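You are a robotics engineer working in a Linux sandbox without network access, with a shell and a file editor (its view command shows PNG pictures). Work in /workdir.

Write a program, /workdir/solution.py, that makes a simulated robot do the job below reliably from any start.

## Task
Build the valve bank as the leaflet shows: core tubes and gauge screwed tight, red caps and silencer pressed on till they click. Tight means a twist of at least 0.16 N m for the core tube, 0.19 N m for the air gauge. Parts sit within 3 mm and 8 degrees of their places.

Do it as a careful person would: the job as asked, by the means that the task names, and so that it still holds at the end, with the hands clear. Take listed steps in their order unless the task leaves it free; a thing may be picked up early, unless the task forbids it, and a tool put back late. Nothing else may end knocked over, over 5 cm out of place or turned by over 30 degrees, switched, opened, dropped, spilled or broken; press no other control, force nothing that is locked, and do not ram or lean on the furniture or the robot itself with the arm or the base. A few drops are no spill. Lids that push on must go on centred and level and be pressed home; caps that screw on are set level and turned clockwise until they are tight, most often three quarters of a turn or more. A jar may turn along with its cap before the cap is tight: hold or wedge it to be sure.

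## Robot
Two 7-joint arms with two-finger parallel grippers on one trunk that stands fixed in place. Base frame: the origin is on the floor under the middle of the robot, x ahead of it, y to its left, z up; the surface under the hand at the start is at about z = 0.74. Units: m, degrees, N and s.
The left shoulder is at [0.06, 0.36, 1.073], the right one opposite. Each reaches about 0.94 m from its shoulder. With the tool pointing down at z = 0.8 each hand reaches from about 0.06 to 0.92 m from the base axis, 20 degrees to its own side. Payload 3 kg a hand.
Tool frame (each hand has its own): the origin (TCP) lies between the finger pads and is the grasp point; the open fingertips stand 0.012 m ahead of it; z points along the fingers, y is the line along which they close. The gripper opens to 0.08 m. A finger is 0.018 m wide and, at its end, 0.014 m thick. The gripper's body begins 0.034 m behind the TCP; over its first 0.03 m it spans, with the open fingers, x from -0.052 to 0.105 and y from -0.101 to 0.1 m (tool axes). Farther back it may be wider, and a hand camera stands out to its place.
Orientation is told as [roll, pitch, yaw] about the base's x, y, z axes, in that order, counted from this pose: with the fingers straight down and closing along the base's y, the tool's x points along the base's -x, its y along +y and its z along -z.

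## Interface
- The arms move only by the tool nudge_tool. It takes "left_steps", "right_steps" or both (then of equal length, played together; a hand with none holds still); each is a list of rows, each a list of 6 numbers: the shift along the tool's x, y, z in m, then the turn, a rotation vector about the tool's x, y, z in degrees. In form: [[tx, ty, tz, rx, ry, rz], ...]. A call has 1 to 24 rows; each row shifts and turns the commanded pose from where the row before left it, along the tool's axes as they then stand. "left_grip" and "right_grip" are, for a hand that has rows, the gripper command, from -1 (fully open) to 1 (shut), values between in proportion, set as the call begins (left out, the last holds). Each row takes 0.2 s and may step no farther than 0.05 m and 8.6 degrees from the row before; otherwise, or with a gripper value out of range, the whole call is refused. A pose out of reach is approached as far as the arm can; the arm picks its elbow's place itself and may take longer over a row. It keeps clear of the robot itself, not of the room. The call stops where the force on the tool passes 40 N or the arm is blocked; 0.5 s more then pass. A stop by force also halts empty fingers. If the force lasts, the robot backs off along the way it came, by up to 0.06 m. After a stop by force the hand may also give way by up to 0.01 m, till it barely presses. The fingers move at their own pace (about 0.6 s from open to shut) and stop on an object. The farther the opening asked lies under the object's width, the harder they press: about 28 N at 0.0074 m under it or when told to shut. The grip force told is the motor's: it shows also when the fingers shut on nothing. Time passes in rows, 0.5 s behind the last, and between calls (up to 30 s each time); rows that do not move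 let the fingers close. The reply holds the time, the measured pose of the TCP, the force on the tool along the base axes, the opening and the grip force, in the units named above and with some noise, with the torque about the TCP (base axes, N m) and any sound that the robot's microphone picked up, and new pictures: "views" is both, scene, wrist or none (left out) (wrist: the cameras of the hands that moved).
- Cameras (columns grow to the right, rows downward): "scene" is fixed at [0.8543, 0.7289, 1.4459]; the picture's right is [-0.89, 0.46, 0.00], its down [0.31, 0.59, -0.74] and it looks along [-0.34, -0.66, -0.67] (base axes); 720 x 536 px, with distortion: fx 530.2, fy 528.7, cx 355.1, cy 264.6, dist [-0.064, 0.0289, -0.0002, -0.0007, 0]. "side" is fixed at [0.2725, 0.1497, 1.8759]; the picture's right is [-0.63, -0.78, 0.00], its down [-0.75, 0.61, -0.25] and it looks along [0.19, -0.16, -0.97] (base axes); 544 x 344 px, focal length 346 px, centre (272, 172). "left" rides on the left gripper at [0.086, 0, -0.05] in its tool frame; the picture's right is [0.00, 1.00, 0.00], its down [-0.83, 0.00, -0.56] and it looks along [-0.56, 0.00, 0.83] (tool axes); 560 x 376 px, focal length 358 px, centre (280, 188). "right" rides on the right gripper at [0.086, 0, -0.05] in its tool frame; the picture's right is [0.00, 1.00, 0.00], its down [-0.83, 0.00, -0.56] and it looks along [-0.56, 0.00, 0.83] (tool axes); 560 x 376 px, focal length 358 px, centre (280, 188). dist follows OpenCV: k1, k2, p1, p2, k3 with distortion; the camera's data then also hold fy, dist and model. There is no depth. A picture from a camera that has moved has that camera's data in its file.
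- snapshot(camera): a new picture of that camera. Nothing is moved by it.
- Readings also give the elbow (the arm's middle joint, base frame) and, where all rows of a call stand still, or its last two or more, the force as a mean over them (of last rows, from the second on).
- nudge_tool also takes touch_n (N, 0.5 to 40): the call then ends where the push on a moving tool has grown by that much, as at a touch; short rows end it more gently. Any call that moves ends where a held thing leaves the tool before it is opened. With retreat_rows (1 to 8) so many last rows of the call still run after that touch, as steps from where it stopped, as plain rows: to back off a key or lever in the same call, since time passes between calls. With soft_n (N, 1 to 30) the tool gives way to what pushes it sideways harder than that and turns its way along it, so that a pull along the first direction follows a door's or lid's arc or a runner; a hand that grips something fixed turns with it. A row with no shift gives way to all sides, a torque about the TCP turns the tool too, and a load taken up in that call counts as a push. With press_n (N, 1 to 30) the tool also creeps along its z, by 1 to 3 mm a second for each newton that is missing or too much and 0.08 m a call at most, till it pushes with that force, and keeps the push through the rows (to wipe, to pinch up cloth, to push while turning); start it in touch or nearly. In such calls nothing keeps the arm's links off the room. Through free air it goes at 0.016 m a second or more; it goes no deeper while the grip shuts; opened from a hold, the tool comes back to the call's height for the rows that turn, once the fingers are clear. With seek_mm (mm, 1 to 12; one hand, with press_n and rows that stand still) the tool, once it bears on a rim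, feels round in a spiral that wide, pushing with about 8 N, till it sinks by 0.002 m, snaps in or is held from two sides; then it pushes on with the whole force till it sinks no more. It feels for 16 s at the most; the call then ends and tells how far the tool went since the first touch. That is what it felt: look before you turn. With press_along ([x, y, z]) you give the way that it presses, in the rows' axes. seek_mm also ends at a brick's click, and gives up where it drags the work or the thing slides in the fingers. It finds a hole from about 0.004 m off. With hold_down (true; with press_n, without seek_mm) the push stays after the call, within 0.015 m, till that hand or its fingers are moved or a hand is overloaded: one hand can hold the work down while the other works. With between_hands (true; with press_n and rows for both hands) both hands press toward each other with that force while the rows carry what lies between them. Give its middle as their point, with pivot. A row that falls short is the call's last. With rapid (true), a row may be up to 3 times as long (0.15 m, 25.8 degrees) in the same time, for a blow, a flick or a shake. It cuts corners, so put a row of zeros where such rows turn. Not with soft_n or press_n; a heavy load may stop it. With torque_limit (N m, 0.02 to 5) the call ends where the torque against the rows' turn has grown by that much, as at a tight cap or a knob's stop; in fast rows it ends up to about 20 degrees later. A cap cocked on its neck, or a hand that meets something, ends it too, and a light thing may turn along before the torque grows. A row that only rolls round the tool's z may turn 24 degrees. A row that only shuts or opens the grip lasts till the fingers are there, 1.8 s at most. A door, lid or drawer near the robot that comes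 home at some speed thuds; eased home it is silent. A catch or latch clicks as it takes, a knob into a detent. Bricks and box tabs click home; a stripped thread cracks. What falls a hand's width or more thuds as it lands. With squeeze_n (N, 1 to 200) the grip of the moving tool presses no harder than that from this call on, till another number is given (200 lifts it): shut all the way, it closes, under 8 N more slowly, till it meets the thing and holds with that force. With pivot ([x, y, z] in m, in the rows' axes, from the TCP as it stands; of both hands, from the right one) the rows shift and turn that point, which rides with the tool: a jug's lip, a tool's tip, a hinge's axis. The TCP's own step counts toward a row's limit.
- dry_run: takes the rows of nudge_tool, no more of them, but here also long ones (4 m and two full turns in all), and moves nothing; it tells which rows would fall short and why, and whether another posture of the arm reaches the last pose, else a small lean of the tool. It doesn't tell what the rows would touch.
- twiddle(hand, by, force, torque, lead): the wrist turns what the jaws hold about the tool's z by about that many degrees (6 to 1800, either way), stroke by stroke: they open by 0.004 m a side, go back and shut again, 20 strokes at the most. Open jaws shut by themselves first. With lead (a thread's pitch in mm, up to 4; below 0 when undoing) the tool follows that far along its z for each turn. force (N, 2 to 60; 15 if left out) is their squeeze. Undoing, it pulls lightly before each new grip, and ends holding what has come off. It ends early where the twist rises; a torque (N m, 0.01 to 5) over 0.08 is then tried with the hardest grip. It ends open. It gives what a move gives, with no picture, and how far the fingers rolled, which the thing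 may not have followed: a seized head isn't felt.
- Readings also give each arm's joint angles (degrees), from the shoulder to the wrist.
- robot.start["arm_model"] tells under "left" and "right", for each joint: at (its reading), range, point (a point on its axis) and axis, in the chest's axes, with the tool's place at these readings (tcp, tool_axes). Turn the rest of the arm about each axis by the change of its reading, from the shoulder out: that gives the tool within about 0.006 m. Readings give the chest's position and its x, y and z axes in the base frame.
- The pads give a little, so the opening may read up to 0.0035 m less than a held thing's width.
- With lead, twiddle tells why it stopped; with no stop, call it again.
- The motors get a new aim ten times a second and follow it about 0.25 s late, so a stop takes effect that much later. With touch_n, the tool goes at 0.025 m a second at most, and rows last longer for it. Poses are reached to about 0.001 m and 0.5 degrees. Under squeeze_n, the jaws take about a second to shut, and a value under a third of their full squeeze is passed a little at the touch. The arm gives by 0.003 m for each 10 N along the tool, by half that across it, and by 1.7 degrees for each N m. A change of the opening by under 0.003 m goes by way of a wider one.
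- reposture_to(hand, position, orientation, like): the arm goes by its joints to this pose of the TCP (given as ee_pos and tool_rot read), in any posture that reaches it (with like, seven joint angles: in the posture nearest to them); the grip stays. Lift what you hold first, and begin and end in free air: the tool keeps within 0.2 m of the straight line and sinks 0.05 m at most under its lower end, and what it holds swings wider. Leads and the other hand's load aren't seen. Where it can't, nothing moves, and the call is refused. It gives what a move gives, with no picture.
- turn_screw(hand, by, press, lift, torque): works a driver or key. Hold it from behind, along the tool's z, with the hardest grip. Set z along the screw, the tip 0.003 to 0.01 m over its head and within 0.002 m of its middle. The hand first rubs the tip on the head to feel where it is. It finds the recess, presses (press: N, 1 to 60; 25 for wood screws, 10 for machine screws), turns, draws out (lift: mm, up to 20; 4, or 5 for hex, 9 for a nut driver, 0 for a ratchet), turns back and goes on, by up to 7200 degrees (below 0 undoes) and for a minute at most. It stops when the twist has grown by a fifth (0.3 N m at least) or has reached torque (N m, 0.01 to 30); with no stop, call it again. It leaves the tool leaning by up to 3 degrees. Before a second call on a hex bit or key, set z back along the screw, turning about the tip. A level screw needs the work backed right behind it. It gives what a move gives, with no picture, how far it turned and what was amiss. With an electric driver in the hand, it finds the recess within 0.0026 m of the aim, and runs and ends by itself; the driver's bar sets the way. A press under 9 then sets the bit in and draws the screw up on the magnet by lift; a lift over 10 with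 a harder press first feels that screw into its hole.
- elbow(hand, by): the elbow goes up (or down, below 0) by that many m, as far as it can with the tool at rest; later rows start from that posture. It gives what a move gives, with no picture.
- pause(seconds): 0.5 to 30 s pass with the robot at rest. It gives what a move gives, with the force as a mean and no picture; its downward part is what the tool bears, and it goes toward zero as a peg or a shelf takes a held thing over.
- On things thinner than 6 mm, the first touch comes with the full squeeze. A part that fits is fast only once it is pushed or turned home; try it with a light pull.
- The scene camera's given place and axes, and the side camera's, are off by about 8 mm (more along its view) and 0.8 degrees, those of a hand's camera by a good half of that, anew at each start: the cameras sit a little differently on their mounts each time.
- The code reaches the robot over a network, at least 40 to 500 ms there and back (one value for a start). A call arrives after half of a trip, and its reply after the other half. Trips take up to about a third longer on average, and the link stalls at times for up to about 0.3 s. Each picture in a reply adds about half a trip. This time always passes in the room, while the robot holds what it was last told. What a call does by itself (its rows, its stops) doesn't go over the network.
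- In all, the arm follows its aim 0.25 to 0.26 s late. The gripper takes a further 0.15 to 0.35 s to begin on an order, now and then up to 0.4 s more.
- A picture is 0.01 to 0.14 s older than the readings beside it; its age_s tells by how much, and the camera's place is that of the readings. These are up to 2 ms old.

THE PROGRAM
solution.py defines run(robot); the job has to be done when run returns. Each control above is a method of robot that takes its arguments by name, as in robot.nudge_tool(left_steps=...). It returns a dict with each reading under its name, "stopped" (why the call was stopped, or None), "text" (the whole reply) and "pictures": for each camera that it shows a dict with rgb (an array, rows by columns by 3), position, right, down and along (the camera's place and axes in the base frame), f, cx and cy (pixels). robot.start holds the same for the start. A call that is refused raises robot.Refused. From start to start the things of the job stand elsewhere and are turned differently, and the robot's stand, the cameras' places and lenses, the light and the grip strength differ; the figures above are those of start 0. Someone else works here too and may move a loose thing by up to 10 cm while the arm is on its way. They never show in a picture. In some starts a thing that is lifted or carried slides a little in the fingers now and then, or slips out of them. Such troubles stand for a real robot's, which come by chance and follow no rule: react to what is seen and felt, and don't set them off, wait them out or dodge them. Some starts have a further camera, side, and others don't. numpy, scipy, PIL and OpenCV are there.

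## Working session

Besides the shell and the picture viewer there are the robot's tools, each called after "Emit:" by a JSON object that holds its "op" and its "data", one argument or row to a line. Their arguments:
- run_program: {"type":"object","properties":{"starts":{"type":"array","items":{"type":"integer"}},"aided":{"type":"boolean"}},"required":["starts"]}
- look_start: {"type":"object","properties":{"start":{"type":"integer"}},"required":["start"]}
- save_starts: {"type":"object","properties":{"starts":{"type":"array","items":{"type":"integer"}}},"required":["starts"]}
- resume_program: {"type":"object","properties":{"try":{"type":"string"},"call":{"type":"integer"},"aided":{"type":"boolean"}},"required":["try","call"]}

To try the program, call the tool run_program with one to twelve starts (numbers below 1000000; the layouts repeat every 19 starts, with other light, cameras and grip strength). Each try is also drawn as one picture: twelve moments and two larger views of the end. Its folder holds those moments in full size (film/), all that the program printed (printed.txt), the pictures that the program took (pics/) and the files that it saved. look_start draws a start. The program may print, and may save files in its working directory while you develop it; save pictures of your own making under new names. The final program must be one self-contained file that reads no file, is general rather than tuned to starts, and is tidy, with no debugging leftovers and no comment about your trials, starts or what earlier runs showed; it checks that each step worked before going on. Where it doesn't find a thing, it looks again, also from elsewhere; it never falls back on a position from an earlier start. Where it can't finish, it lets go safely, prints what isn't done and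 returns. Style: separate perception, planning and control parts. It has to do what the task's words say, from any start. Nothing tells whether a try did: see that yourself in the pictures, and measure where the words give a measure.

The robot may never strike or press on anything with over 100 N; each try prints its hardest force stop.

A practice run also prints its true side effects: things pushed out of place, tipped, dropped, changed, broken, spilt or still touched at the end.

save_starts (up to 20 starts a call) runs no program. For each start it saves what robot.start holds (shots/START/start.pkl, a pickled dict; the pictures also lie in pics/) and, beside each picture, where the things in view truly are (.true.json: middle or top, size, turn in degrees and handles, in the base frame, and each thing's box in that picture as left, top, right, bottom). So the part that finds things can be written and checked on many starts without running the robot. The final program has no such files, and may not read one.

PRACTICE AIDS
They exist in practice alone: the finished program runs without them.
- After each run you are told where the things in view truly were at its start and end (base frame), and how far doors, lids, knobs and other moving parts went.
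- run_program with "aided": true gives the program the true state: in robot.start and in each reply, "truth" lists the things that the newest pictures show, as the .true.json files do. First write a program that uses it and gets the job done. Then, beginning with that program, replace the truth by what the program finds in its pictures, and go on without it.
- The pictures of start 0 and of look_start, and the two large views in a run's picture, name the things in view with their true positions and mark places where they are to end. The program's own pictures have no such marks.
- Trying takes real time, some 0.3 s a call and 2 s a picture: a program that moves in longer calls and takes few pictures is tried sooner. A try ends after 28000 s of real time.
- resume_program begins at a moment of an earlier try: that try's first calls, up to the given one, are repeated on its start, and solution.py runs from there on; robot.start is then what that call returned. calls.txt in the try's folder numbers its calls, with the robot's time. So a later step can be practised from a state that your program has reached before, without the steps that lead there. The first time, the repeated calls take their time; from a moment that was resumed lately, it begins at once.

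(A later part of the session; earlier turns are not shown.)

```bash
cd /workdir && sed -n 322,468p src/30_perception.py
```

```text
class Match:
    """Rates poses close to a thing's own by how well they agree with several views."""

    def __init__(self, thing, views, others=()):
        views = sorted((view for view in views if view.shows(thing)),
                       key=lambda view: np.linalg.norm(view.camera[:3, 3] - thing.middle))
        sightings = (Sighting(thing, view, others) for view in views)
        least = min(0.3, 0.02 / thing.shape.radius)
        nearest = itertools.islice((sighting for sighting in sightings if sighting.share > least), 6)
        self.sightings = heapq.nlargest(4, nearest, key=lambda sighting: sighting.share ** 2 * sighting.sharpness)

    def fits(self, poses, broad=False):
        """The agreement in colour and in edges, each about 1 at best."""
        weights = np.array([s.sharpness * (s.in_sight(poses) + 1e-3) for s in self.sightings]).T
        areas, shares = np.array([(s.area + 1e-6, s.share) for s in self.sightings]).T
        colour = np.array([s.colour_fit(poses) for s in self.sightings]).T
        edge = np.array([s.edge_fit(poses, broad) for s in self.sightings]).T
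        return (weights * colour).sum(axis=1) / (weights @ areas), (weights * edge).sum(axis=1) / (weights @ shares)

    def rate(self, poses, broad=False):
        colour, edge = self.fits(poses, broad)
        return (0.5 if broad else 0.25) * colour + edge


def moved(thing, steps):
    """The thing's pose after each of the steps (shift, then turn about its middle)."""
    poses = np.tile(np.eye(4), (len(steps), 1, 1))
    turns = Rotation.from_rotvec(steps[:, 3:] / thing.shape.radius).as_matrix()
    poses[:, :3, :3] = turns @ thing.pose[:3, :3]
    poses[:, :3, 3] = turns @ (thing.pose[:3, 3] - thing.middle) + thing.middle + steps[:, :3]
    return poses


def refine(thing, views, others, freedoms, strides=(3, 1.5, 0.8, 0.4, 0.2)):
    """Climbs from a thing's pose to the best one nearby, along the given rows of freedoms."""
    combinations = np.array([c for c in itertools.product((0, -1, 1), repeat=len(freedoms))
                             if np.count_nonzero(c) <= 2])
    thing, match = replace(thing, score=-1.0), None
    for stride in strides:
        if match is None or stride > 0.5:
            match = Match(thing, views, others)
        if not match.sightings:
            return replace(thing, score=-1.0)
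        for _ in range(6):
            poses = moved(thing, combinations @ freedoms * stride * MM)
            rates = match.rate(poses, broad=stride > 1)
            thing.pose, thing.score = poses[rates.argmax()], rates.max()
            if rates.argmax() == 0:
                break
    return thing


def own_score(thing, views, others):
    """A thing's rate without the edges that its neighbours account for."""
    match = Match(thing, views, others)
    for sighting, other in itertools.product(match.sightings, others):
        if thing.clearance(other) < 0.06:
            sighting.discount(Sighting(other, sighting.view))
    evidence = ramp(sum(sighting.share for sighting in match.sightings), 0.0, 0.7)
    return evidence * match.rate(thing.pose[None])[0] if match.sightings else -1.0


def right_way_round(part, views):
    """The part, turned end for end if the views show that its hole is not where its foot is thought to be."""
    if not part.kind.hollow:
        return part
    circle = np.array([turn(z=angle)[:, 0] for angle in range(0, 360, 30)])
    flipped = replace(part, pose=part.pose @ pose(2 * part.shape.middle, turn(x=180)))
    evidence = 0.0
    for view, (sign, T) in itertools.product(views, ((1, part.pose), (-1, flipped.pose))):
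        ray = T[:3, 3] - view.camera[:3, 3]
        hole, face = (view.project(radius * circle, T)[0] for radius in (2 * MM, 8 * MM))
        if unit(ray) @ T[:3, 2] > 0.4 and sample(view.colour(part.kind.telltale), face).mean() > 0.8:
            darkness = 1 - np.divide(*(np.median(sample(view.pixels, uv)[:, 0]) + 1 for uv in (hole, face)))
            evidence += sign * (darkness - 0.25) / (ray @ ray)
    return part if evidence >= 0 else flipped


BY_SCORE = attrgetter("score")
CELL = 2 * MM
MAP_CORNER = np.array([0.1, -0.9])
MAP_SIZE = (600, 900)
SLIDE, SLIDE_AND_TURN = np.eye(6)[[0, 1]], np.eye(6)[[0, 1, 5]]


def cell_of(points):
    cells = np.clip(((points[..., :2] - MAP_CORNER) / CELL).round().astype(int), 0, np.array(MAP_SIZE) - 1)
    return cells[..., 0], cells[..., 1]


def colour_map(views, colour, z):
    """A map of the level plane at z: the most that any view shows of a colour there."""
    cells = np.dstack([*np.indices(MAP_SIZE) * CELL + MAP_CORNER[:, None, None], np.full(MAP_SIZE, z)])
    most = np.zeros(MAP_SIZE, np.float32)
    for view in views:
        uv, depth = view.project(cells)
        most = np.maximum(most, sample(view.colour(colour), uv) * (depth > 0.02))
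    return most


def place_of(cells):
    """Points of the table from (column, row) positions in a map."""
    return np.insert(np.asarray(cells, float)[..., ::-1] * CELL + MAP_CORNER, 2, TABLE_Z, axis=-1)


def relief(things):
    """A map of the height of the table with things on it."""
    heights = np.full(MAP_SIZE, TABLE_Z)
    solids = [apply(thing.pose, solid.corners) for thing in things for solid in thing.shape.solids]
    for corners in sorted(solids, key=lambda corners: corners[:, 2].max()):
        footprint = cv2.convexHull(np.column_stack(cell_of(corners)[::-1]).astype(np.int32))
        cv2.fillConvexPoly(heights, footprint, corners[:, 2].max())
    return heights


def resting(shape, rotation, spots, ground):
    """Poses of a shape that is turned so and let down till it touches, with its middle over each of the spots."""
    feelers = shape.feelers @ rotation.T
    poses = np.tile(pose(rotation=rotation), (len(spots), 1, 1))
    poses[:, :2, 3] = spots[:, :2]
    poses[:, 2, 3] = (ground[cell_of(spots[:, None] + feelers)] - feelers[:, 2]).max(axis=1)
    poses[:, :3, 3] -= rotation @ shape.middle
    return poses


class Finder:
    """Fits parts into views, in among other things."""

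    def __init__(self, views, others):
        self.views, self.others, self.ground = views, others, relief(others)

    def guesses(self, kind, ups, spots, least_views=1):
        """The three best rough poses of a part with one of the sides up and its middle over one of the spots."""
        guesses = []
        for up in np.array(ups, float):
            count = max(1, round(24 * up[0])) if kind.round else 24
            for yaw in np.arange(count) * 360 / count:
                poses = resting(kind.shape, turn(z=yaw) @ swing(up, UP), spots, self.ground)
                low = np.flatnonzero(poses[:, 2, 3] < poses[:, 2, 3].min() + 10 * MM)
                probe = low[np.linalg.norm(spots[low] - spots[low].mean(axis=0), axis=1).argmin()]
                match = Match(Thing(kind.shape, poses[probe]), self.views, self.others)
                if len(match.sightings) >= least_views:
                    rates = match.rate(poses, broad=True)
                    for _ in range(3 if count == 1 else 1):
                        guesses.append(Thing(kind.shape, poses[rates.argmax()], kind, rates.max()))
                        rates[np.linalg.norm(spots - spots[rates.argmax()], axis=1) < 6 * MM] = -1
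```

```bash
cd /workdir && cat src/40_planning.py
```

```text
# ======================================================================================
# Planning
# ======================================================================================

HOVER = 0.06        # how far the hand stays back for its last look
WIDEST = 0.08
STROKE = 130        # how far the last joint is turned from its middle, either way
FOLDED, STRETCHED = 0.215, 0.719        # the least and the most from the shoulder to the wrist
PITCHES = (0, -15, -22, -25, 15, 25, 35, 45, 50)
PITCH_RANGE = (-26, 69)
LEANS = ((0, 0), (-20, 0), (20, 0), (40, 0), (0, -12), (0, 12))     # pitch and roll of rough grasps
BARE_TABLE = relief([])
HAND_BODY = Shape(Solid(np.array([(x, y, z) for y in (-101, 101) for x, z in (
                      (35, -34), (-40, -34), (-52, -46), (-52, -150), (35, -150))]) * MM, None),
                  box((0, 106), (-30, 30), (-150, -35)),
                  drum([(60, -280), (60, -100)], sides=10))
WRIST = Shape(drum([(45, -65), (70, -30), (70, 30), (45, 65)], sides=8))


@dataclass(frozen=True)
class Hand:
    """What one arm can reach."""
    name: str
    side: int

    @property
    def shoulder(self):
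        return np.array([0.06, 0.36 * self.side, 1.073])

    @property
    def parked(self):
        return pose((0.38, 0.54 * self.side, 1.04), attitude())

    def wrist(self, T):
        inward, along = (self.shoulder - T[:3, 3]) * [1, 1, 0], T[:3, 2]
        return T[:3, 3] - 0.207 * along + 0.088 * unit(inward - (inward @ along) * along)

    def stretch(self, T):
        return np.linalg.norm(self.wrist(T) - self.shoulder)

    def easy_spin(self, T):
        """The tool's yaw at which the last joint stands in the middle of its range."""
        return heading(T[:3, 3] - self.shoulder) - 45 * self.side

    def spin(self, T):
        return self.easy_spin(T) + wrap(lean_and_spin(T[:3, :3])[1] - self.easy_spin(T))

    def strain(self, T, spin=0):
        """How awkward a pose is, given the best turn of the last joint; infinite if out of reach."""
        stretch, turned = self.stretch(T), self.spin(T) - self.easy_spin(T)
        if not FOLDED < stretch < STRETCHED or abs(turned) > 148:
            return np.inf
        x, y, _ = self.wrist(T)
        return (np.interp(stretch, (FOLDED, 0.26, 0.62, 0.705, STRETCHED), (6, 0, 0, 3, 12))
                + ((turned - spin) / 100) ** 2 + 6 * ramp(x, 0.36, 0.24) * ramp(y * self.side, 0.0, -0.2))

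    def path(self, start, end, stride, swivel=7.5):
        """Poses along a straight line; the tool turns the way round that the last joint allows."""
        a, b = (np.r_[T[:3, 3], lean_and_spin(T[:3, :3])[0], self.spin(T)] for T in (start, end))
        turning = np.linalg.norm((b - a)[3:5]) + abs(b - a)[6]
        count = int(np.ceil(max(np.linalg.norm((b - a)[:3]) / stride, turning / swivel, 1e-6)))
        return [pose(v[:3], turn(*v[3:6]) @ attitude(v[6])) for v in np.linspace(a, b, count + 1)]


HANDS = (Hand("left", 1), Hand("right", -1))


def outlooks(yaw, first=None):
    """Hands and poses from which the cameras cover the table, beginning on the side of a spot."""
    stations = ((0.33, 0.47, 0), (0.33, 0.15, 0), (0.48, 0.0, 0), (0.63, 0.15, 0), (0.66, 0.33, 50),
                (0.66, 0.5, 0), (0.52, 0.42, -100))
    hands = HANDS if first is None or first[1] > 0 else HANDS[::-1]
    return [(hand, pose((x, y * hand.side, 1.0), attitude((turned + yaw) * hand.side)))
            for hand in hands for x, y, turned in stations]


def tours(manifold):
    """Hands and poses from which each camera sees the collars from many sides."""
    stations = ((0.0, 0.19, 0, 0), (0.0, 0.16, -90, 0), (0.0, 0.18, -160, 0), (0.06, 0.21, -90, -12),
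                (0.02, 0.17, 50, 0), (0.045, 0.14, 0, 20), (0.06, 0.125, 0, 0))
    return [(hand, pose(manifold[:3, 3] + (0, y * hand.side, z), attitude(yaw * hand.side, pitch)))
            for hand in HANDS[::-1] for y, z, yaw, pitch in stations]


class Obstacles:
    """The table, the wall behind it and the things on it, as something to keep clear of."""

    def __init__(self, scene, without=None):
        points = np.vstack([thing.cloud for thing in scene.others(without)])
        self.points, self.wall = points[points[:, 2] > TABLE_Z + 2 * MM], scene.far_edge

    def clearance(self, shape, T, floor=TABLE_Z):
        """How far a shape stays from all of it, counted up to 30 mm."""
        corners = apply(T, shape.corners)
        low, high = corners.min(axis=0), corners.max(axis=0)
        least = min(low[2] - floor, self.wall - high[0], 0.03)
        if least < 0:
            return least
        near = self.points[((self.points > low - least) & (self.points < high + least)).all(axis=1)]
        return shape.distance(apply(inverse(T), near)).min(initial=least)

    def body_room(self, hand, T):
        room = self.clearance(HAND_BODY, T) - 2 * MM
        return room if room < 0 else min(room, self.clearance(WRIST, pose(hand.wrist(T))))

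    def squeeze_in(self, hand, T, width):
        """The best opening for the fingers around something that wide, with its cost."""
        body, options = self.body_room(hand, T), [(np.inf, None)]
        for cost, spare in ((0.0, 0.016), (0.7, 0.009), (2.0, 0.005)) if body > 0 else ():
            opening = min(round(width + spare, 3), WIDEST)
            room = min(body + 2 * MM, self.clearance(fingers(opening), T, floor=TABLE_Z - 5 * MM))
            if room > 0.3 * MM:
                options.append((cost + 6 * ramp(room, 5 * MM, 0), opening))
            if room > 5 * MM:
                break
        return min(options, key=lambda option: option[0])

    def route(self, hand, start, end, opening, load=None):
        """The corners of the lowest way that passes well over everything; None if there is none."""
        def free(T):
            carried = [(fingers(round(opening, 3)), T)] + ([(load.shape, T @ load.pose)] if load else [])
            return (hand.stretch(T) > folded
                    and all(self.clearance(*body, floor=TABLE_Z + 0.05) > 0.016 for body in carried)
                    and self.clearance(HAND_BODY, T, floor=TABLE_Z + 0.05) > 0.012 and self.body_room(hand, T) > 0.01)

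        roomy = max(FOLDED, min(0.3, hand.stretch(start) - 0.02, hand.stretch(end) - 0.02))
        inward = pose((0.45, (start[1, 3] + end[1, 3]) / 2, TABLE_Z), attitude())
        heights = np.arange(min(start[2, 3], end[2, 3]), 1.13, 0.012)
        for (folded, via), z in itertools.product(((roomy, []), (roomy, [inward]), (FOLDED, [inward])), heights):
            corners = [at_height(T, max(z, T[2, 3])) for T in (start, *via, end)]
            if all(free(T) for a, b in itertools.pairwise(corners) for T in hand.path(a, b, 0.02, swivel=12)):
                return [*corners, end]
        return None

    def stroke(self, hand, position, opening):
        """The first and last yaw of the longest clockwise turn that the upright hand is free to make."""
        def free(yaw):
            T = pose(position, attitude(yaw))
            return min(self.body_room(hand, T), self.clearance(fingers(round(opening, 3)), T) - 1 * MM) > 0

        yaws = hand.easy_spin(pose(position)) + np.arange(STROKE, -STROKE - 1, -5)
        longest = max((list(run) for clear, run in itertools.groupby(yaws, free) if clear), key=len, default=[0, 0])
        return longest[0], longest[-1]

    def viewpoints(self, spot, distance=0.24):
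        """Up to three hand poses that show a spot of the table from different sides."""
        options = []
        for hand, yaw, pitch, farther in itertools.product(HANDS, range(0, 360, 30), (0, 20, -15), (0, 0.1)):
            R = attitude(yaw, pitch)
            T = pose([*spot[:2], TABLE_Z + 0.02] - R @ apply(CAMERA_MOUNT, (0, 0, distance + farther)), R)
            cost = hand.strain(T) + abs(pitch) / 15 + 20 * farther + 2 * (hand.side * spot[1] < 0)
            if (cost < np.inf and T[0, 3] > 0.28 and hand.stretch(T) > 0.25
                    and min(self.body_room(hand, T), self.clearance(fingers(WIDEST), T)) > 0.02):
                options.append((cost, hand, yaw, T))
        chosen = []
        for option in sorted(options, key=lambda option: option[0]):
            if all(abs(wrap(option[2] - other[2])) > 70 for other in chosen):
                chosen.append(option)
        return [(hand, T) for _, hand, _, T in chosen[:3]]


@dataclass
class Move:
    """One hand takes a part at pick and lets go at place, where it is seated or on the table.

    In a rough move the part may shift as the fingers close on it."""
    hand: Hand
    part: Thing
    width: float
    pick: np.ndarray
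    opening: float
    place: np.ndarray
    release: float
    cost: float
    seated: bool = False
    rough: bool = False

    def __post_init__(self):
        self.result = self.place @ inverse(self.pick) @ self.part.pose


def pitches_for(kind, held, up, pitch):
    """The tool's pitches at which a part, taken at a pitch, has the given side up."""
    if not kind.round:
        x, y, z = held[:3, :3] @ up
        return {round(np.degrees(np.arctan2(x, -z)), 3)} if abs(y) < 0.2 else set()
    tilt = angle_between(up, UP)
    if abs(held[1, 2]) > 0.5:
        return {pitch} if abs(tilt - 90) < 15 else set()
    return {round(wrap(np.degrees(np.arctan2(held[0, 2], -held[2, 2])) + side * tilt), 3) for side in (-1, 1)}


class Planner:
    """Finds the next move for a part: onto its seat, or to the table so that it gets there later."""

    def __init__(self, scene, part):
        self.scene, self.part, self.kind = scene, part, part.kind
        self.obstacles = Obstacles(scene, without=part)

    @cached_property
    def free_spots(self):
        """Open places of the table, those between the arms first."""
        grid = np.array(list(itertools.product(np.arange(0.37, 0.72, 0.02), np.arange(-0.44, 0.45, 0.02), [TABLE_Z])))
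        grid = grid[self.scene.inland[cell_of(grid)] > 0.05]
        room = KDTree(self.obstacles.points[:, :2]).query(grid[:, :2])[0]
        cost = abs(grid[:, 1]) + 0.5 * abs(grid[:, 0] - 0.43) + 3 * np.maximum(0.09 - room, 0)
        spots = []
        for k in cost.argsort():
            if room[k] > 0.055 and all(flat_distance(grid[k], spot) > 0.07 for spot in spots):
                spots.append(grid[k])
        return spots[:10]

    @staticmethod
    def above_foot(part, T, width):
        """A tool pose, raised as far as keeps the fingertips off whatever a part rests on."""
        tips = apply(T, fingers(round(width, 3)).corners)[:, 2].min()
        return shifted(T, max(apply(part.pose, part.shape.corners)[:, 2].min() + 1.5 * MM - tips, 0) * UP)

    def grasps(self, part, pitches):
        """Cost, hand, width and tool pose of the ways to close the fingers squarely on a part."""
        axis = part.pose[:3, 2]
        for grip in self.kind.grips:
            closing = np.cross(UP, axis) if grip.axis is None else part.pose[:3, grip.axis]
            if abs(closing[2]) > 0.3:
                continue
            standing = grip.axis is None and abs(axis[2]) > 0.99
            yaws = range(0, 360, 10) if standing else [heading(closing) - 90, heading(closing) + 90]
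            point = part.middle if standing and axis[2] < 0 else apply(part.pose, np.array(grip.point) * MM)
            for hand, yaw, pitch in itertools.product(HANDS, yaws, pitches):
                R = attitude(yaw, pitch)
                cost = hand.strain(pose(point - PAD * R[:, 2], R)) + grip.cost + abs(pitch) / 12
                for aside in (0, 4 * MM, -4 * MM) if cost < np.inf else ():
                    pick = self.above_foot(part, pose(point - R @ (aside, 0, PAD), R), grip.width * MM)
                    yield cost + 3 * bool(aside), hand, grip.width * MM, pick

    def scoops(self):
        """The same of all the ways to get the part between the fingers so that friction holds it."""
        part, (points, normals, _) = self.part, self.kind.shape.surface
        offsets = list(itertools.product(np.arange(-4, 5) * 5 * MM, [0], np.arange(-5, 1) * 5 * MM))
        for yaw, (pitch, roll), offset in itertools.product(range(0, 360, 15), LEANS, offsets):
            R = attitude(yaw, pitch, roll)
            T = self.above_foot(part, pose(part.middle + R @ offset, R), 0.03)
            held = inverse(T) @ part.pose
            x, y, z = apply(held, points).T
            swept, gripped = (abs(x) < 11 * MM) & (z < 14 * MM), (abs(x) < 8 * MM) & (z < 9.5 * MM)
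            if gripped.sum() < 12:
                continue
            facing = normals @ held[1, :3]
            hold = min((side * facing[gripped & (side * y > (side * y[gripped]).max() - 1 * MM)]).max() for side in (-1, 1))
            width, pick = np.ptp(y[swept]), T @ pose((0, (y[swept].min() + y[swept].max()) / 2, 0))
            cost = 20 * (1 - hold) + 200 * np.linalg.norm(offset) + (abs(pitch) + 2 * abs(roll)) / 12
            for hand in HANDS if hold > 0.8 and width < WIDEST - 5 * MM else ():
                if hand.strain(pick) < np.inf:
                    yield cost + hand.strain(pick), hand, width, pick

    def tilts(self, pick, held, up, seated):
        """Cost and tool axes, before any turn about the vertical, with which a part is let go with a side up."""
        pitch = np.degrees(np.arcsin(pick[2, 0]))
        for exact in pitches_for(self.kind, held, np.array(up, float), pitch):
            lean = 0 if seated or abs(exact - pitch) < 30 else self.kind.lean if up[2] > 0.99 else 18
            for short in {0, lean / 2, lean}:
                tilt = exact - np.sign(exact - pitch) * short
                if PITCH_RANGE[0] < tilt < PITCH_RANGE[1]:
                    yield short / 3 + abs(tilt) / 30, attitude(0, tilt)

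    def placings(self, hand, held, tilts, seat):
        """Cost, tool pose and part's pose of the ways to put down a held part, the cheapest first."""
        kind, options = self.kind, []
        for price, axes in tilts if HAND_BODY.distance(apply(held, kind.shape.corners)).min() > 2 * MM else ():
            yaws = range(0, 360, 30 if seat is None else 15)
            if seat is not None and not kind.round:
                yaws = [heading(seat[:, 0]) - heading(axes @ held[:3, 0])]
            wound_back = STROKE if seat is not None and kind.thread and axes[2, 2] < -0.9999 else 0
            for yaw, (rank, spot) in itertools.product(yaws, enumerate(self.free_spots if seat is None else [seat])):
                R = turn(z=yaw) @ axes @ held[:3, :3]
                result = resting(kind.shape, R, spot[None], BARE_TABLE)[0] if seat is None else pose(seat[:3, 3], R)
                place = result @ inverse(held)
                options.append((hand.strain(place, wound_back) + 0.4 * rank + price, place, result))
        return sorted(options, key=lambda option: option[0])

    def best_placing(self, hand, width, placings, useful):
        best = (np.inf, None, None)
        for cost, place, result in itertools.takewhile(lambda placing: placing[0] < best[0], placings):
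            crowding, release = self.obstacles.squeeze_in(hand, place, width)
            if cost + crowding < best[0] and useful(result):
                best = (cost + crowding, place, release)
        return best if best[0] < np.inf else None

    def combine(self, part, grasps, tilts, seat=None, useful=lambda result: True):
        """Gives each grasp that has room its best placing, and yields these moves, the cheapest first."""
        order, placed = itertools.count(), {}
        urgency = 6 * ramp(abs(apply(inverse(self.scene.manifold.pose), part.middle)[0]), 0.17, 0.1)
        queue = [(cost - urgency, next(order), grasp) for cost, *grasp in grasps]
        heapq.heapify(queue)
        while queue:
            cost, _, entry = heapq.heappop(queue)
            if isinstance(entry, Move):
                yield entry
                continue
            hand, width, pick = entry
            held = inverse(pick) @ part.pose
            key = (hand, *pick[2, :3].round(3), *(held[:3, 2:] if self.kind.round else held).round(4).flat)
            crowding, opening = self.obstacles.squeeze_in(hand, pick, width) if placed.get(key, True) else (0, None)
            if opening and key not in placed:
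                placed[key] = self.best_placing(hand, width, self.placings(hand, held, tilts(pick, held), seat), useful)
            if opening and placed[key]:
                price, place, release = placed[key]
                move = Move(hand, part, width, pick, opening, place, release, cost + crowding + price, seat is not None)
                heapq.heappush(queue, (move.cost, next(order), move))

    def moves(self, part, seat=None, up=UP, pitches=PITCHES, **options):
        """The moves that put a part on a seat, or else on the table with a side up."""
        return self.combine(part, self.grasps(part, pitches),
                            lambda pick, held: self.tilts(pick, held, up, seat is not None), seat, **options)

    def hindrance(self):
        """The cost of the easiest way to take the part squarely."""
        best = 50.0
        for cost, hand, width, pick in sorted(self.grasps(self.part, PITCHES), key=lambda grasp: grasp[0]):
            if cost < best:
                best = min(best, cost + self.obstacles.squeeze_in(hand, pick, width)[0])
        return best

    def straight(self, part, seat):
        """Moves onto the seat with the fingers straight down."""
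        return self.moves(part, seat, pitches=[0] if part.stands else [])

    def slanted(self, part, seat):
        """Series of other moves that bring a part on: to a better rest, or onto its seat if it can't stand."""
        if leans(part):
            return
        if not self.kind.lean:
            yield self.moves(part, seat)
        for up in self.kind.rests[0 if self.kind.lean else 2:rest_of(part)]:
            yield self.moves(part, up=up)

    def shifts(self, seat=None):
        """Moves that keep the part's rest and bring it to another open place, from where it can get on."""
        known = {}

        def useful(result):
            key, there = tuple((result[:3, 2:] if self.kind.round else result).round(2).flat), replace(self.part, pose=result)
            if key not in known:
                known[key] = flat_distance(there.middle, self.part.middle) > 0.04 and (
                    seat is None or any(itertools.chain(self.straight(there, seat), *self.slanted(there, seat))))
            return known[key]

        return self.moves(self.part, up=self.kind.rests[rest_of(self.part)], useful=useful)

    def rescues(self):
        """Rough moves that take the part any way the fingers get at it, and bring it to an open place."""
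        for move in self.combine(self.part, self.scoops(), lambda pick, held: [(0, pick[:3, :3])]):
            yield replace(move, rough=True)


def scouting(scene, spot):
    """Hand poses that show every patch of the table from two sides, the patches near a spot first."""
    grid = np.array(list(itertools.product(np.arange(0.32, 1.0, 0.18), np.arange(-0.66, 0.67, 0.22), [TABLE_Z])))
    middle = scene.manifold.middle if spot is None else spot
    patches = sorted(grid[scene.inland[cell_of(grid)] > 0], key=lambda patch: flat_distance(patch, middle))
    for side, patch in itertools.product((0, 1), patches):
        yield from Obstacles(scene).viewpoints(patch)[side:side + 1]


def whole_way(scene, move, start):
    """The corners of the hand's way from a pose through a whole move; None if there is no free way."""
    kind, load = move.part.kind, replace(move.part, pose=inverse(move.pick) @ move.part.pose)
    over = shifted(move.place, (0.02 + move.seated * (kind.mouth - kind.home)) * UP)
    there = Obstacles(scene).route(move.hand, start, backed(move.pick, HOVER), move.opening)
    on = there and Obstacles(scene, without=move.part).route(move.hand, move.pick, over, move.width, load)
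    return on and [*there, move.pick, *on, move.place]


def best_of(*series):
    return itertools.islice(heapq.merge(*series, key=attrgetter("cost")), 16)


def unblocking_moves(scene, part):
    for neighbour in sorted(scene.loose, key=part.clearance):
        if neighbour is not part and part.clearance(neighbour) < 0.05:
            yield from best_of(Planner(scene, neighbour).shifts())


def clearing_moves(scene, kind):
    """Moves that take away the loose parts that this step would hem in."""
    before, after = copy.copy(scene), copy.copy(scene)
    before.loose = after.loose = []
    after.fitted = scene.fitted + [Thing(kind.shape, seat, kind) for seat in scene.seats(kind)]
    for part in itertools.chain(*map(scene.parts, STEPS[STEPS.index(kind):])):
        near = any(flat_distance(part.middle, seat[:, 3]) < 0.16 for seat in scene.seats(kind))
        hindrance = Planner(after, part).hindrance() if near else 0
        if hindrance > 7 and hindrance > Planner(before, part).hindrance() + 5:
            yield from best_of(Planner(scene, part).shifts())
            yield from unblocking_moves(scene, part)


def next_moves(scene, kind):
    """The moves worth trying for the next part of a kind, the best first."""
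    if kind is not STEPS[0] and len(scene.seats(kind)) == len(kind.seats):
        yield from clearing_moves(scene, kind)
    parts = sorted(scene.parts(kind), key=lambda part: -part.middle[1])
    pairs = [(Planner(scene, part), seat) for part, seat in zip(parts, scene.seats(kind))]
    for standing in (False, True):
        group = [(planner, seat) for planner, seat in pairs if planner.part.stands == standing]
        yield from best_of(*(planner.straight(planner.part, seat) for planner, seat in group))
        for planner, seat in group:
            for series in planner.slanted(planner.part, seat):
                yield from best_of(series)
        for planner, seat in group:
            yield from best_of(planner.shifts(seat))
            yield from best_of(planner.moves(planner.part, seat) if not leans(planner.part) else planner.shifts())
            yield from best_of(planner.rescues())
    for part in parts:
        yield from unblocking_moves(scene, part)
```

```bash
cd /workdir && cat src/50_control.py
```

```text
# ======================================================================================
# Control
# ======================================================================================

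STILL = [0.0] * 6
MOST_ROWS = 24
SHUT, EMPTY = 0.0, 4 * MM
FULL_SQUEEZE, SCREW_SQUEEZE = 200, 24
LEAD = 1 * MM


class Trouble(Exception):
    """A step has not worked out, and may be tried again."""


class Defeat(Exception):
    """The job cannot be finished."""


def difference(a, b):
    """The shift and the turn that lead from one pose to another, along the first one's axes."""
    step = inverse(a) @ b
    return step[:3, 3], Rotation.from_matrix(step[:3, :3]).as_rotvec(degrees=True)


def close(a, b, distance, angle):
    shift, twist = difference(a, b)
    return np.linalg.norm(shift) < distance and np.linalg.norm(twist) < angle


class Rig:
    """The robot, its newest reply, and how many parts it has heard click in and not pop out again."""

    def __init__(self, robot):
        self.robot, self.reply, self.clicks = robot, robot.start, 0

    def ask(self, tool, **arguments):
        try:
            return getattr(self.robot, tool)(**arguments)
        except self.robot.Refused as refusal:
            raise Trouble(f"the robot refused a call: {refusal}") from refusal

    def act(self, tool, **arguments):
        """Makes a call that moves the robot and returns why it was stopped, or None."""
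        self.reply = self.ask(tool, **arguments)
        sounds = " ".join(line for line in self.reply["text"].splitlines() if line.startswith("heard"))
        self.clicks += sounds.count("snap") - sounds.count("pop")
        return self.reply["stopped"]


class Arm:
    """Moves one arm by poses in the base frame.

    The goal is the pose that it is held at; the load is the part that it holds, in the tool's frame."""

    def __init__(self, rig, hand):
        self.rig, self.hand, self.name = rig, hand, hand.name
        self.calibration = Calibration()
        self.goal, self.load = self.pose, None
        self.first_posture = self.reading("joint angles").tolist()

    def reading(self, name):
        return np.array(self.rig.reply[f"{self.name}_{name}"])

    @property
    def pose(self):
        roll, pitch, yaw = self.reading("tool_rot")
        return pose(self.reading("ee_pos"), attitude(yaw, pitch, roll))

    @property
    def gap(self):
        return float(self.reading("finger_gap"))

    @property
    def swivel(self):
        """How far the elbow has swung from the top, about the line from the shoulder to the wrist."""
        line = unit(self.hand.wrist(self.pose) - self.hand.shoulder)
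        elbow = self.reading("elbow") - self.hand.shoulder
        return angle_between(np.cross(line, elbow), np.cross(line, UP))

    def raise_elbow(self, allowed=15):
        if self.swivel > allowed:
            self.rig.act("elbow", hand=self.name, by=0.25)

    def rows_through(self, corners, stride, swivel=7.5):
        rows = []
        for start, end in itertools.pairwise([self.goal, *corners]):
            if not close(start, end, 0.01 * MM, 0.01):
                path = self.hand.path(start, end, stride, swivel)
                rows += [np.concatenate(difference(a, b)).tolist() for a, b in itertools.pairwise(path)] + [STILL]
        return rows or [STILL]

    def play(self, rows, opening=None, **options):
        """Plays rows and returns why they ended early, or None."""
        if opening is not None:
            options[f"{self.name}_grip"] = float(np.clip(1 - 2 * opening / WIDEST, -1, 1))
        for first in range(0, len(rows), MOST_ROWS):
            batch = rows[first:first + MOST_ROWS]
            stop = self.rig.act("nudge_tool", **{f"{self.name}_steps": batch}, **options)
            for row in batch:
                self.goal = self.goal @ pose(row[:3], turn(*row[3:]))
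            if not stop and "out of reach" in self.rig.reply["text"]:
                stop = "the pose is out of reach"
            if stop or "press_n" in options or not close(self.goal, self.pose, 2 * MM, 2):
                self.goal = self.pose
            if stop:
                return stop
        return None

    def reaches(self, corners):
        rows = [row for row in self.rows_through(corners, stride=1.0, swivel=60) if row is not STILL]
        return not rows or "short by" not in self.rig.ask("dry_run", **{f"{self.name}_steps": rows})["text"]

    def move(self, *corners, stride=0.04, **options):
        stop = self.play(self.rows_through(corners, stride), **options)
        if stop:
            raise Trouble(f"the {self.name} arm was held up: {stop}")

    def back_off(self):
        self.move(backed(self.goal, HOVER), stride=0.02)

    def withdraw(self):
        """Lets go of whatever the fingers hold, and backs off if it can."""
        self.load = None
        if self.reading("grip_force") > 3:
            self.grip(self.gap + 8 * MM)
        with suppress(Trouble):
            self.back_off()

    def unwind(self):
        """Rises as far as it can and goes to the parked pose by its joints, into a posture like the first."""
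        parked = self.hand.parked
        self.play(self.rows_through([at_height(self.goal, parked[2, 3] + 0.03)], stride=0.03))
        self.rig.act("reposture_to", hand=self.name, position=parked[:3, 3].tolist(), orientation=[0, 0, 0],
                     like=self.first_posture)
        self.goal = self.pose

    def settle(self, target, tolerance=0.35 * MM):
        """Goes to a pose and works off the error that friction in the joints leaves."""
        for _ in range(5):
            self.move(target, stride=0.015)
            miss, twist = difference(target, self.pose)
            if np.linalg.norm(miss * [1, 1, 0.5]) < tolerance and np.linalg.norm(twist) < 0.6:
                return
            self.goal = target @ pose(0.6 * miss, turn(*0.6 * twist))

    def feel(self, target, force, stride=2 * MM):
        """Goes slowly toward a pose and tells whether it met something on the way."""
        return bool(self.play(self.rows_through([target], stride)[:-1] or [STILL], touch_n=force))

    def push(self, force, rows=(STILL,) * 3, **options):
        """Presses straight down."""
        return self.play(list(rows), press_n=force, press_along=(-self.goal[2, :3]).tolist(), **options)

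    def roll(self, angle, pace=24, lead=0.0, **options):
        """Turns clockwise about the fingers, as seen from behind, and returns why it ended early, or None."""
        count = max(1, int(np.ceil(abs(angle) / pace)))
        return self.play([[0.0, 0.0, lead * angle / 360 / count, 0.0, 0.0, angle / count]] * count, **options)

    def grip(self, opening, squeeze=FULL_SQUEEZE):
        self.play([STILL], opening, squeeze_n=squeeze)

    def let_go(self, opening):
        """Opens the fingers and returns the load as it was left."""
        part, self.load = replace(self.load, pose=self.pose @ self.load.pose), None
        self.grip(opening)
        return part

    def look(self):
        """A picture of the hand's camera, taken at rest."""
        self.play([STILL], views="wrist")
        return View(self.rig.reply["pictures"][self.name], self.reading("ee_pos"), self.gap, self.calibration)
```

```bash
cd /workdir && cat src/60_job.py
```

```text
class Cell:
    """Both arms and the scene: takes the hands about and looks for things."""

    def __init__(self, robot):
        self.rig = Rig(robot)
        self.arms = {hand: Arm(self.rig, hand) for hand in HANDS}
        self.scene = None

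    def route(self, arm, target, opening):
        if self.scene is None:
            return [target]
        width = arm.gap if arm.load else max(opening, arm.gap)
        return Obstacles(self.scene).route(arm.hand, arm.goal, target, width, arm.load)

    def travel(self, arm, target, opening=SHUT):
        """Takes the hand over everything to a pose; empty fingers take the opening on the way."""
        corners = self.route(arm, target, opening)
        if corners is None:
            raise Trouble(f"there is no free way for the {arm.name} arm")
        arm.raise_elbow()
        if arm.load:
            arm.move(*corners, stride=0.025)
        else:
            arm.move(*corners, opening=opening, squeeze_n=FULL_SQUEEZE)
        arm.raise_elbow()

    def visit(self, arm, target):
        """Takes the empty hand to a pose if it can get there, and tells whether it did."""
        corners = self.route(arm, target, WIDEST)
        with suppress(Trouble):
            if corners and arm.reaches(corners):
                self.travel(arm, target, WIDEST)
                return True
        return False

    def park(self, arm):
        if not close(arm.goal, arm.hand.parked, 0.01, 5) and not self.visit(arm, arm.hand.parked):
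            arm.unwind()

    def arm_for(self, hand):
        """The arm of a hand, once the other one is out of its way."""
        for arm in self.arms.values():
            if arm.hand is not hand:
                self.park(arm)
        arm = self.arms[hand]
        arm.raise_elbow()
        if arm.swivel > 35:
            arm.unwind()
        return arm

    def views_from(self, stations):
        """A view from each (hand, pose) that can be got at."""
        for hand, T in stations:
            arm = self.arm_for(hand)
            if self.visit(arm, T):
                yield arm.look()

    def survey(self):
        """Finds the manifold, calibrates the cameras on it and finds everything else."""
        overview = []
        for yaw in (0, 40, -40):
            overview += self.views_from(outlooks(yaw))
            manifold = find_manifold(overview)
            if manifold is not None:
                views = overview + list(self.views_from(tours(manifold)))
                manifold, error = calibrate(views, manifold)
                if error < 1.0:
                    self.scene = Scene(manifold, overview)
                    self.scene.discover(views)
                    self.scene.comb(STEPS, views, upright=True)
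                    return self.search(STEPS, views=views)
        raise Defeat("the manifold was not found")

    def inspect(self, spot, kinds):
        """Looks at a spot from several sides, brings the scene up to date there and returns the views."""
        views = list(self.views_from(Obstacles(self.scene).viewpoints(spot)))
        self.scene.review_all(views)
        self.scene.discover(views, kinds)
        return views

    def search(self, kinds, spot=None, views=()):
        """Looks around a spot, and then all over the table, till no part of the kinds is missing."""
        scene, views, inspected = self.scene, list(views), set(self.scene.loose)

        def confirm():
            for part in [part for kind in kinds for part in scene.parts(kind) if part not in inspected]:
                inspected.add(part)
                if part.doubtful and part in scene.loose:
                    self.inspect(part.middle, kinds)

        def look(stations):
            confirm()
            for view in self.views_from(itertools.takewhile(lambda _: any(map(scene.lacks, kinds)), stations)):
                views.append(view)
                scene.review_all(views[-3:])
                scene.discover(views, kinds, fresh=slice(-1, None))
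                confirm()

        if spot is not None:
            views += self.inspect(spot, kinds)
            confirm()
            scene.comb(kinds, views, near=spot)
        look(outlooks(yaw=25, first=spot))
        scene.comb(kinds, views)
        look(scouting(scene, spot))

    def reconsider(self, kind):
        """Resets the arms, looks again at the parts of a kind and searches for any that are in doubt."""
        for hand in HANDS:
            self.park(self.arm_for(hand))
            self.arms[hand].unwind()
        for part in self.scene.parts(kind):
            self.inspect(part.middle, [kind])
            if part in self.scene.loose and part.doubtful:
                self.scene.disbelieve(part)
        self.search([kind])


class Screwing:
    """Screws in a part that sits on its thread, by turning a hand about the fingers."""

    def __init__(self, cell, kind, seat, arm=None):
        self.cell, self.kind, self.fitted, self.seat = cell, kind, Thing(kind.shape, seat, kind), seat[:3, 3]
        self.arm = arm or cell.arm_for(min(HANDS, key=lambda hand: flat_distance(hand.shoulder, self.seat)))
        self.thread, self.turned = kind.thread, 0.0
        self.width, self.height = kind.grips[0].width * MM, kind.grips[0].point[2] * MM + PAD

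    def come_over(self, position, opening):
        """Brings the open hand over the part, wound back; returns how far it is free to turn there."""
        arm = self.arm
        first, last = Obstacles(self.cell.scene).stroke(arm.hand, position, opening)
        if first - last < 20:
            raise Defeat("there is no room to turn the hand")
        if angle_between(arm.goal[:3, 2], -UP) > 3 or flat_distance(arm.goal[:, 3], position) > 3 * MM:
            self.cell.travel(arm, pose(position + HOVER * UP, attitude(first)), opening + 8 * MM)
            arm.feel(pose(position, attitude(first)), force=6, stride=5 * MM)
        arm.grip(opening)
        arm.roll(arm.hand.spin(arm.goal) - first)
        arm.raise_elbow(allowed=35)
        return first - last

    def run_down(self):
        """Turns the part down its thread in long strokes; the hand may hold it already. Ends open."""
        arm, opening, jams = self.arm, self.width + 9 * MM, 0
        enough = self.turned + self.thread.angle + 60
        while self.turned < enough:
            rise = self.kind.travel * max(1 - self.turned / self.thread.angle, 0)
            position = self.seat + (self.height + rise) * UP
            if arm.gap < self.width + 2 * MM:
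                span = arm.hand.spin(arm.goal) - Obstacles(self.cell.scene).stroke(arm.hand, position, opening)[1]
            else:
                span = self.come_over(position, opening)
                arm.settle(pose(position, attitude(arm.hand.spin(arm.goal))), tolerance=0.6 * MM)
                arm.grip(SHUT, squeeze=SCREW_SQUEEZE)
                if abs(arm.gap - self.width) > 3 * MM:
                    arm.grip(opening)
                    raise Trouble(f"the {self.kind.name} is not on its seat")
            start = arm.hand.spin(arm.pose)
            stop = arm.roll(span, lead=LEAD, torque_limit=0.1, squeeze_n=SCREW_SQUEEZE)
            stroke = start - arm.hand.spin(arm.pose)
            jammed = stop and self.turned + stroke < 0.85 * self.thread.angle
            if jammed:
                jams += 1
                arm.roll(-stroke, lead=LEAD)
            else:
                self.turned += max(stroke, 10)
            arm.grip(opening)
            if jams > 5:
                raise Defeat(f"the {self.kind.name} jams in its thread")
            if stop and not jammed:
                return

    def is_down(self, T):
        """Feels with the palm for the part's top; leaves the hand just clear of it."""
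        arm = self.arm
        arm.settle(shifted(T, 4 * MM * UP), tolerance=0.6 * MM)
        if not arm.feel(shifted(T, -3 * MM * UP), force=3) or arm.pose[2, 3] > T[2, 3] + 0.4 * MM:
            return False
        arm.settle(at_height(T, arm.pose[2, 3] + 0.6 * MM))
        return True

    def tighten(self):
        """Turns slowly till the twist is well past tight, and tells whether it got there."""
        arm, nut = self.arm, self.thread.nut
        height = self.kind.shape.corners[:, 2].max() - PALM + 1.6 * MM if nut else self.height
        position, opening = self.seat + height * UP, nut + 11 * MM if nut else self.width + 9 * MM
        for _ in range(4):
            span = self.come_over(position, opening)
            arm.roll(max(span / 2 - 25, 0))
            wound = pose(position, attitude(arm.hand.spin(arm.goal)))
            if not nut:
                arm.settle(wound)
            elif not self.is_down(wound):
                return False
            arm.grip(SHUT, squeeze=SCREW_SQUEEZE)
            stop = arm.roll(min(span, 48), pace=2, torque_limit=self.thread.tight + 0.08)
            arm.grip(opening)
            if stop and "torque" in stop:
                return True
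        return False

    def work(self):
        for _ in range(3):
            try:
                self.run_down()
                if self.tighten():
                    return
            except Trouble as trouble:
                if self.turned < 360:
                    raise
                print(f"Trying again: {trouble}.")
                self.arm.withdraw()
        raise Defeat(f"the {self.kind.name} does not get tight")

    def run(self):
        try:
            self.work()
            self.cell.scene.fitted.append(self.fitted)
        finally:
            self.arm.withdraw()


class Errand:
    """One move of one part, from the last look at it till the hand has backed off."""

    def __init__(self, cell, move):
        self.cell, self.scene, self.move = cell, cell.scene, move
        self.arm, self.part, self.kind = cell.arm_for(move.hand), move.part, move.part.kind

    def aim(self):
        """Looks at the part from close by and corrects the move."""
        arm, move, part, before = self.arm, self.move, self.part, self.part.pose
        self.cell.travel(arm, backed(move.pick, HOVER), move.opening)
        view = arm.look()
        self.scene.review(part, [view])
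        self.scene.discover([view], reach=0.22, wanted=())
        pick = part.pose @ inverse(before) @ move.pick
        if part not in self.scene.loose or not close(pick, move.pick, 8 * MM, 12):
            raise Trouble(f"the {self.kind.name} is not where it was thought to be")
        _, opening = Obstacles(self.scene, without=part).squeeze_in(arm.hand, pick, move.width)
        if opening is None:
            raise Trouble(f"the fingers have no room at the {self.kind.name}")
        self.move = replace(move, pick=pick, opening=opening)

    def take(self):
        arm, move, part = self.arm, self.move, self.part
        arm.move(backed(move.pick, HOVER - 5 * MM), opening=move.opening)
        if arm.feel(move.pick, force=6, stride=5 * MM) and not close(arm.pose, move.pick, 1.5 * MM, 3):
            raise Trouble(f"the fingers met something on their way to the {self.kind.name}")
        arm.settle(move.pick, tolerance=0.6 * MM)
        arm.grip(SHUT)
        if arm.gap < EMPTY:
            self.scene.disbelieve(part)
        if arm.gap < EMPTY or abs(arm.gap - move.width + 0.5 * MM) > 3 * MM and not move.rough:
            raise Trouble(f"the fingers did not close on the {self.kind.name}")
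        self.scene.loose.remove(part)
        arm.load = replace(part, pose=inverse(move.pick) @ part.pose)

    def carry(self, result):
        """Brings the load to just over a pose."""
        self.cell.travel(self.arm, shifted(result, 0.02 * UP) @ inverse(self.arm.load.pose))
        self.check_hold()

    def check_hold(self):
        if self.arm.gap < EMPTY:
            raise Trouble(f"the {self.kind.name} has slipped out")

    def lower(self, target, opening):
        """Lowers the load toward a pose till it touches, and lets go."""
        self.arm.feel(target, force=2)
        self.check_hold()
        self.scene.loose.append(self.scene.settled(self.arm.let_go(opening)))

    def set_down(self, result, opening):
        self.carry(result)
        self.lower(shifted(result, -8 * MM * UP) @ inverse(self.arm.load.pose), opening)

    def insert(self):
        """Brings the load into its seat, as far as it goes without being screwed or pressed.

        Returns how far the fingers may open there."""
        arm, move, kind = self.arm, self.move, self.kind

        def tool_at(height):
            return at_height(move.result, TABLE_Z + height) @ inverse(arm.load.pose)

        def entered():
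            self.check_hold()
            return (arm.pose @ arm.load.pose)[2, 3] < TABLE_Z + kind.entered

        self.carry(at_height(move.result, TABLE_Z + kind.mouth))
        arm.load.pose = pose_in_hand(arm.load, arm.look())
        _, release = Obstacles(self.scene).squeeze_in(arm.hand, tool_at(kind.home), move.width)
        if release is None:
            raise Trouble(f"the {kind.name} has slid too far in the fingers")
        arm.settle(tool_at(kind.mouth + 4 * MM))
        arm.feel(tool_at(kind.home - 3 * MM), force=4)
        for attempt in range(4):
            if entered():
                break
            if attempt % 2 and not kind.round:
                held = arm.goal @ arm.load.pose
                turns = [held @ pose(rotation=turn(z=yaw)) @ inverse(arm.load.pose) for yaw in (3, -3, 0)]
                arm.push(6, arm.rows_through(turns, stride=MM, swivel=1))
            else:
                arm.push(8, seek_mm=3)
        if not entered():
            raise Trouble(f"the {kind.name} does not go into its seat")
        if (arm.pose @ arm.load.pose)[2, 3] > TABLE_Z + kind.home + kind.travel + 1.5 * MM:
            arm.push(6)
        return release

    def press(self, clicks):
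        """Presses down, harder and harder till the count of clicks has passed the given one."""
        for force in (10, 16, 24):
            self.arm.push(force)
            if self.cell.rig.clicks > clicks:
                return

    def tamp(self, part, clicks):
        """Presses on a part's top with the shut fingertips."""
        arm = self.arm
        top = pose([*part.pose[:2, 3], part.cloud[:, 2].max() + TIPS])
        top[:3, :3] = attitude(arm.hand.spin(arm.goal))
        self.cell.travel(arm, backed(top, 0.03), SHUT)
        arm.settle(backed(top, 6 * MM))
        if arm.feel(backed(top, -3 * MM), force=3, stride=1 * MM):
            self.press(clicks)
        arm.back_off()

    def fit(self):
        arm, kind, rig = self.arm, self.kind, self.cell.rig
        fitted, clicks = Thing(kind.shape, self.move.result, kind), rig.clicks
        release = self.insert()
        if kind.clicks:
            self.press(clicks)
        if kind.thread and angle_between(arm.goal[:3, 2], -UP) < 3:
            arm.load = None
            return Screwing(self.cell, kind, fitted.pose, arm).run()
        arm.let_go(release)
        arm.back_off()
        if is_missing(fitted, arm.look(), self.scene.things):
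            raise Trouble(f"the {kind.name} is not seen on its seat")
        if kind.thread:
            return self.scene.loose.append(replace(fitted, score=SURE))
        for part in (fitted, *reversed(self.scene.fitted)):
            if kind.clicks and part.kind.clicks and rig.clicks <= clicks:
                self.tamp(part, clicks)
        if kind.clicks and rig.clicks <= clicks:
            raise Trouble(f"the {kind.name} has not clicked")
        self.scene.fitted.append(fitted)

    def abort(self):
        """Gets the hand free: a load goes back where it came from, or else straight down."""
        arm, move = self.arm, self.move
        if arm.load:
            arm.grip(SHUT)
        for put_away in (lambda: self.set_down(self.part.pose, move.opening),
                         lambda: self.lower(at_height(arm.goal, TABLE_Z), move.opening)):
            with suppress(Trouble):
                if arm.load and arm.gap > EMPTY:
                    put_away()
        arm.withdraw()

    def run(self):
        try:
            self.aim()
            self.take()
            if self.move.seated:
                self.fit()
            else:
                self.set_down(self.move.result, self.move.release)
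                self.arm.back_off()
                self.cell.search([self.kind], spot=self.scene.loose[-1].middle)
        except (Trouble, Defeat):
            self.abort()
            raise


def choose(cell, kind, failed):
    """The best move that has not failed before and that the arm can make; None if there is none."""
    for move in next_moves(cell.scene, kind):
        if any(close(move.pick, pick, 6 * MM, 25) for pick in failed):
            continue
        arm = cell.arm_for(move.hand)
        corners = whole_way(cell.scene, move, arm.goal)
        if corners and arm.reaches(corners):
            return move
    return None


def fit_all(cell, kind):
    """Does one step of the leaflet."""
    scene, failed, setbacks = cell.scene, [], 0
    for _ in range(6 * len(kind.seats) + 14):
        if not scene.seats(kind) or setbacks > 3:
            break
        if scene.started(kind):
            part, seat = scene.started(kind)
            scene.loose.remove(part)
            task = Screwing(cell, kind, seat)
        elif move := choose(cell, kind, failed):
            task = Errand(cell, move)
            failed.append(move.pick)
        else:
            failed, setbacks = [], setbacks + 1
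            cell.reconsider(kind)
            continue
        try:
            task.run()
            failed = []
        except Trouble as trouble:
            print(f"Trying again: {trouble}.")
            cell.search([task.kind], spot=task.arm.pose[:3, 3])
    if scene.seats(kind):
        raise Defeat(f"no further {kind.name} could be fitted")


def report(scene):
    counts = [(kind, len(scene.seats(kind) if scene else kind.seats)) for kind in STEPS]
    undone = [f"{count} x {kind.name}" for kind, count in counts if count]
    print(f"Not fitted: {', '.join(undone)}." if undone else "The valve bank is built.")


def run(robot):
    cell = Cell(robot)
    try:
        cell.survey()
        for kind in STEPS:
            fit_all(cell, kind)
    except (Trouble, Defeat) as reason:
        print(f"Giving up: {reason}.")
    for arm in cell.arms.values():
        with suppress(Trouble):
            cell.park(arm)
    report(cell.scene)
```

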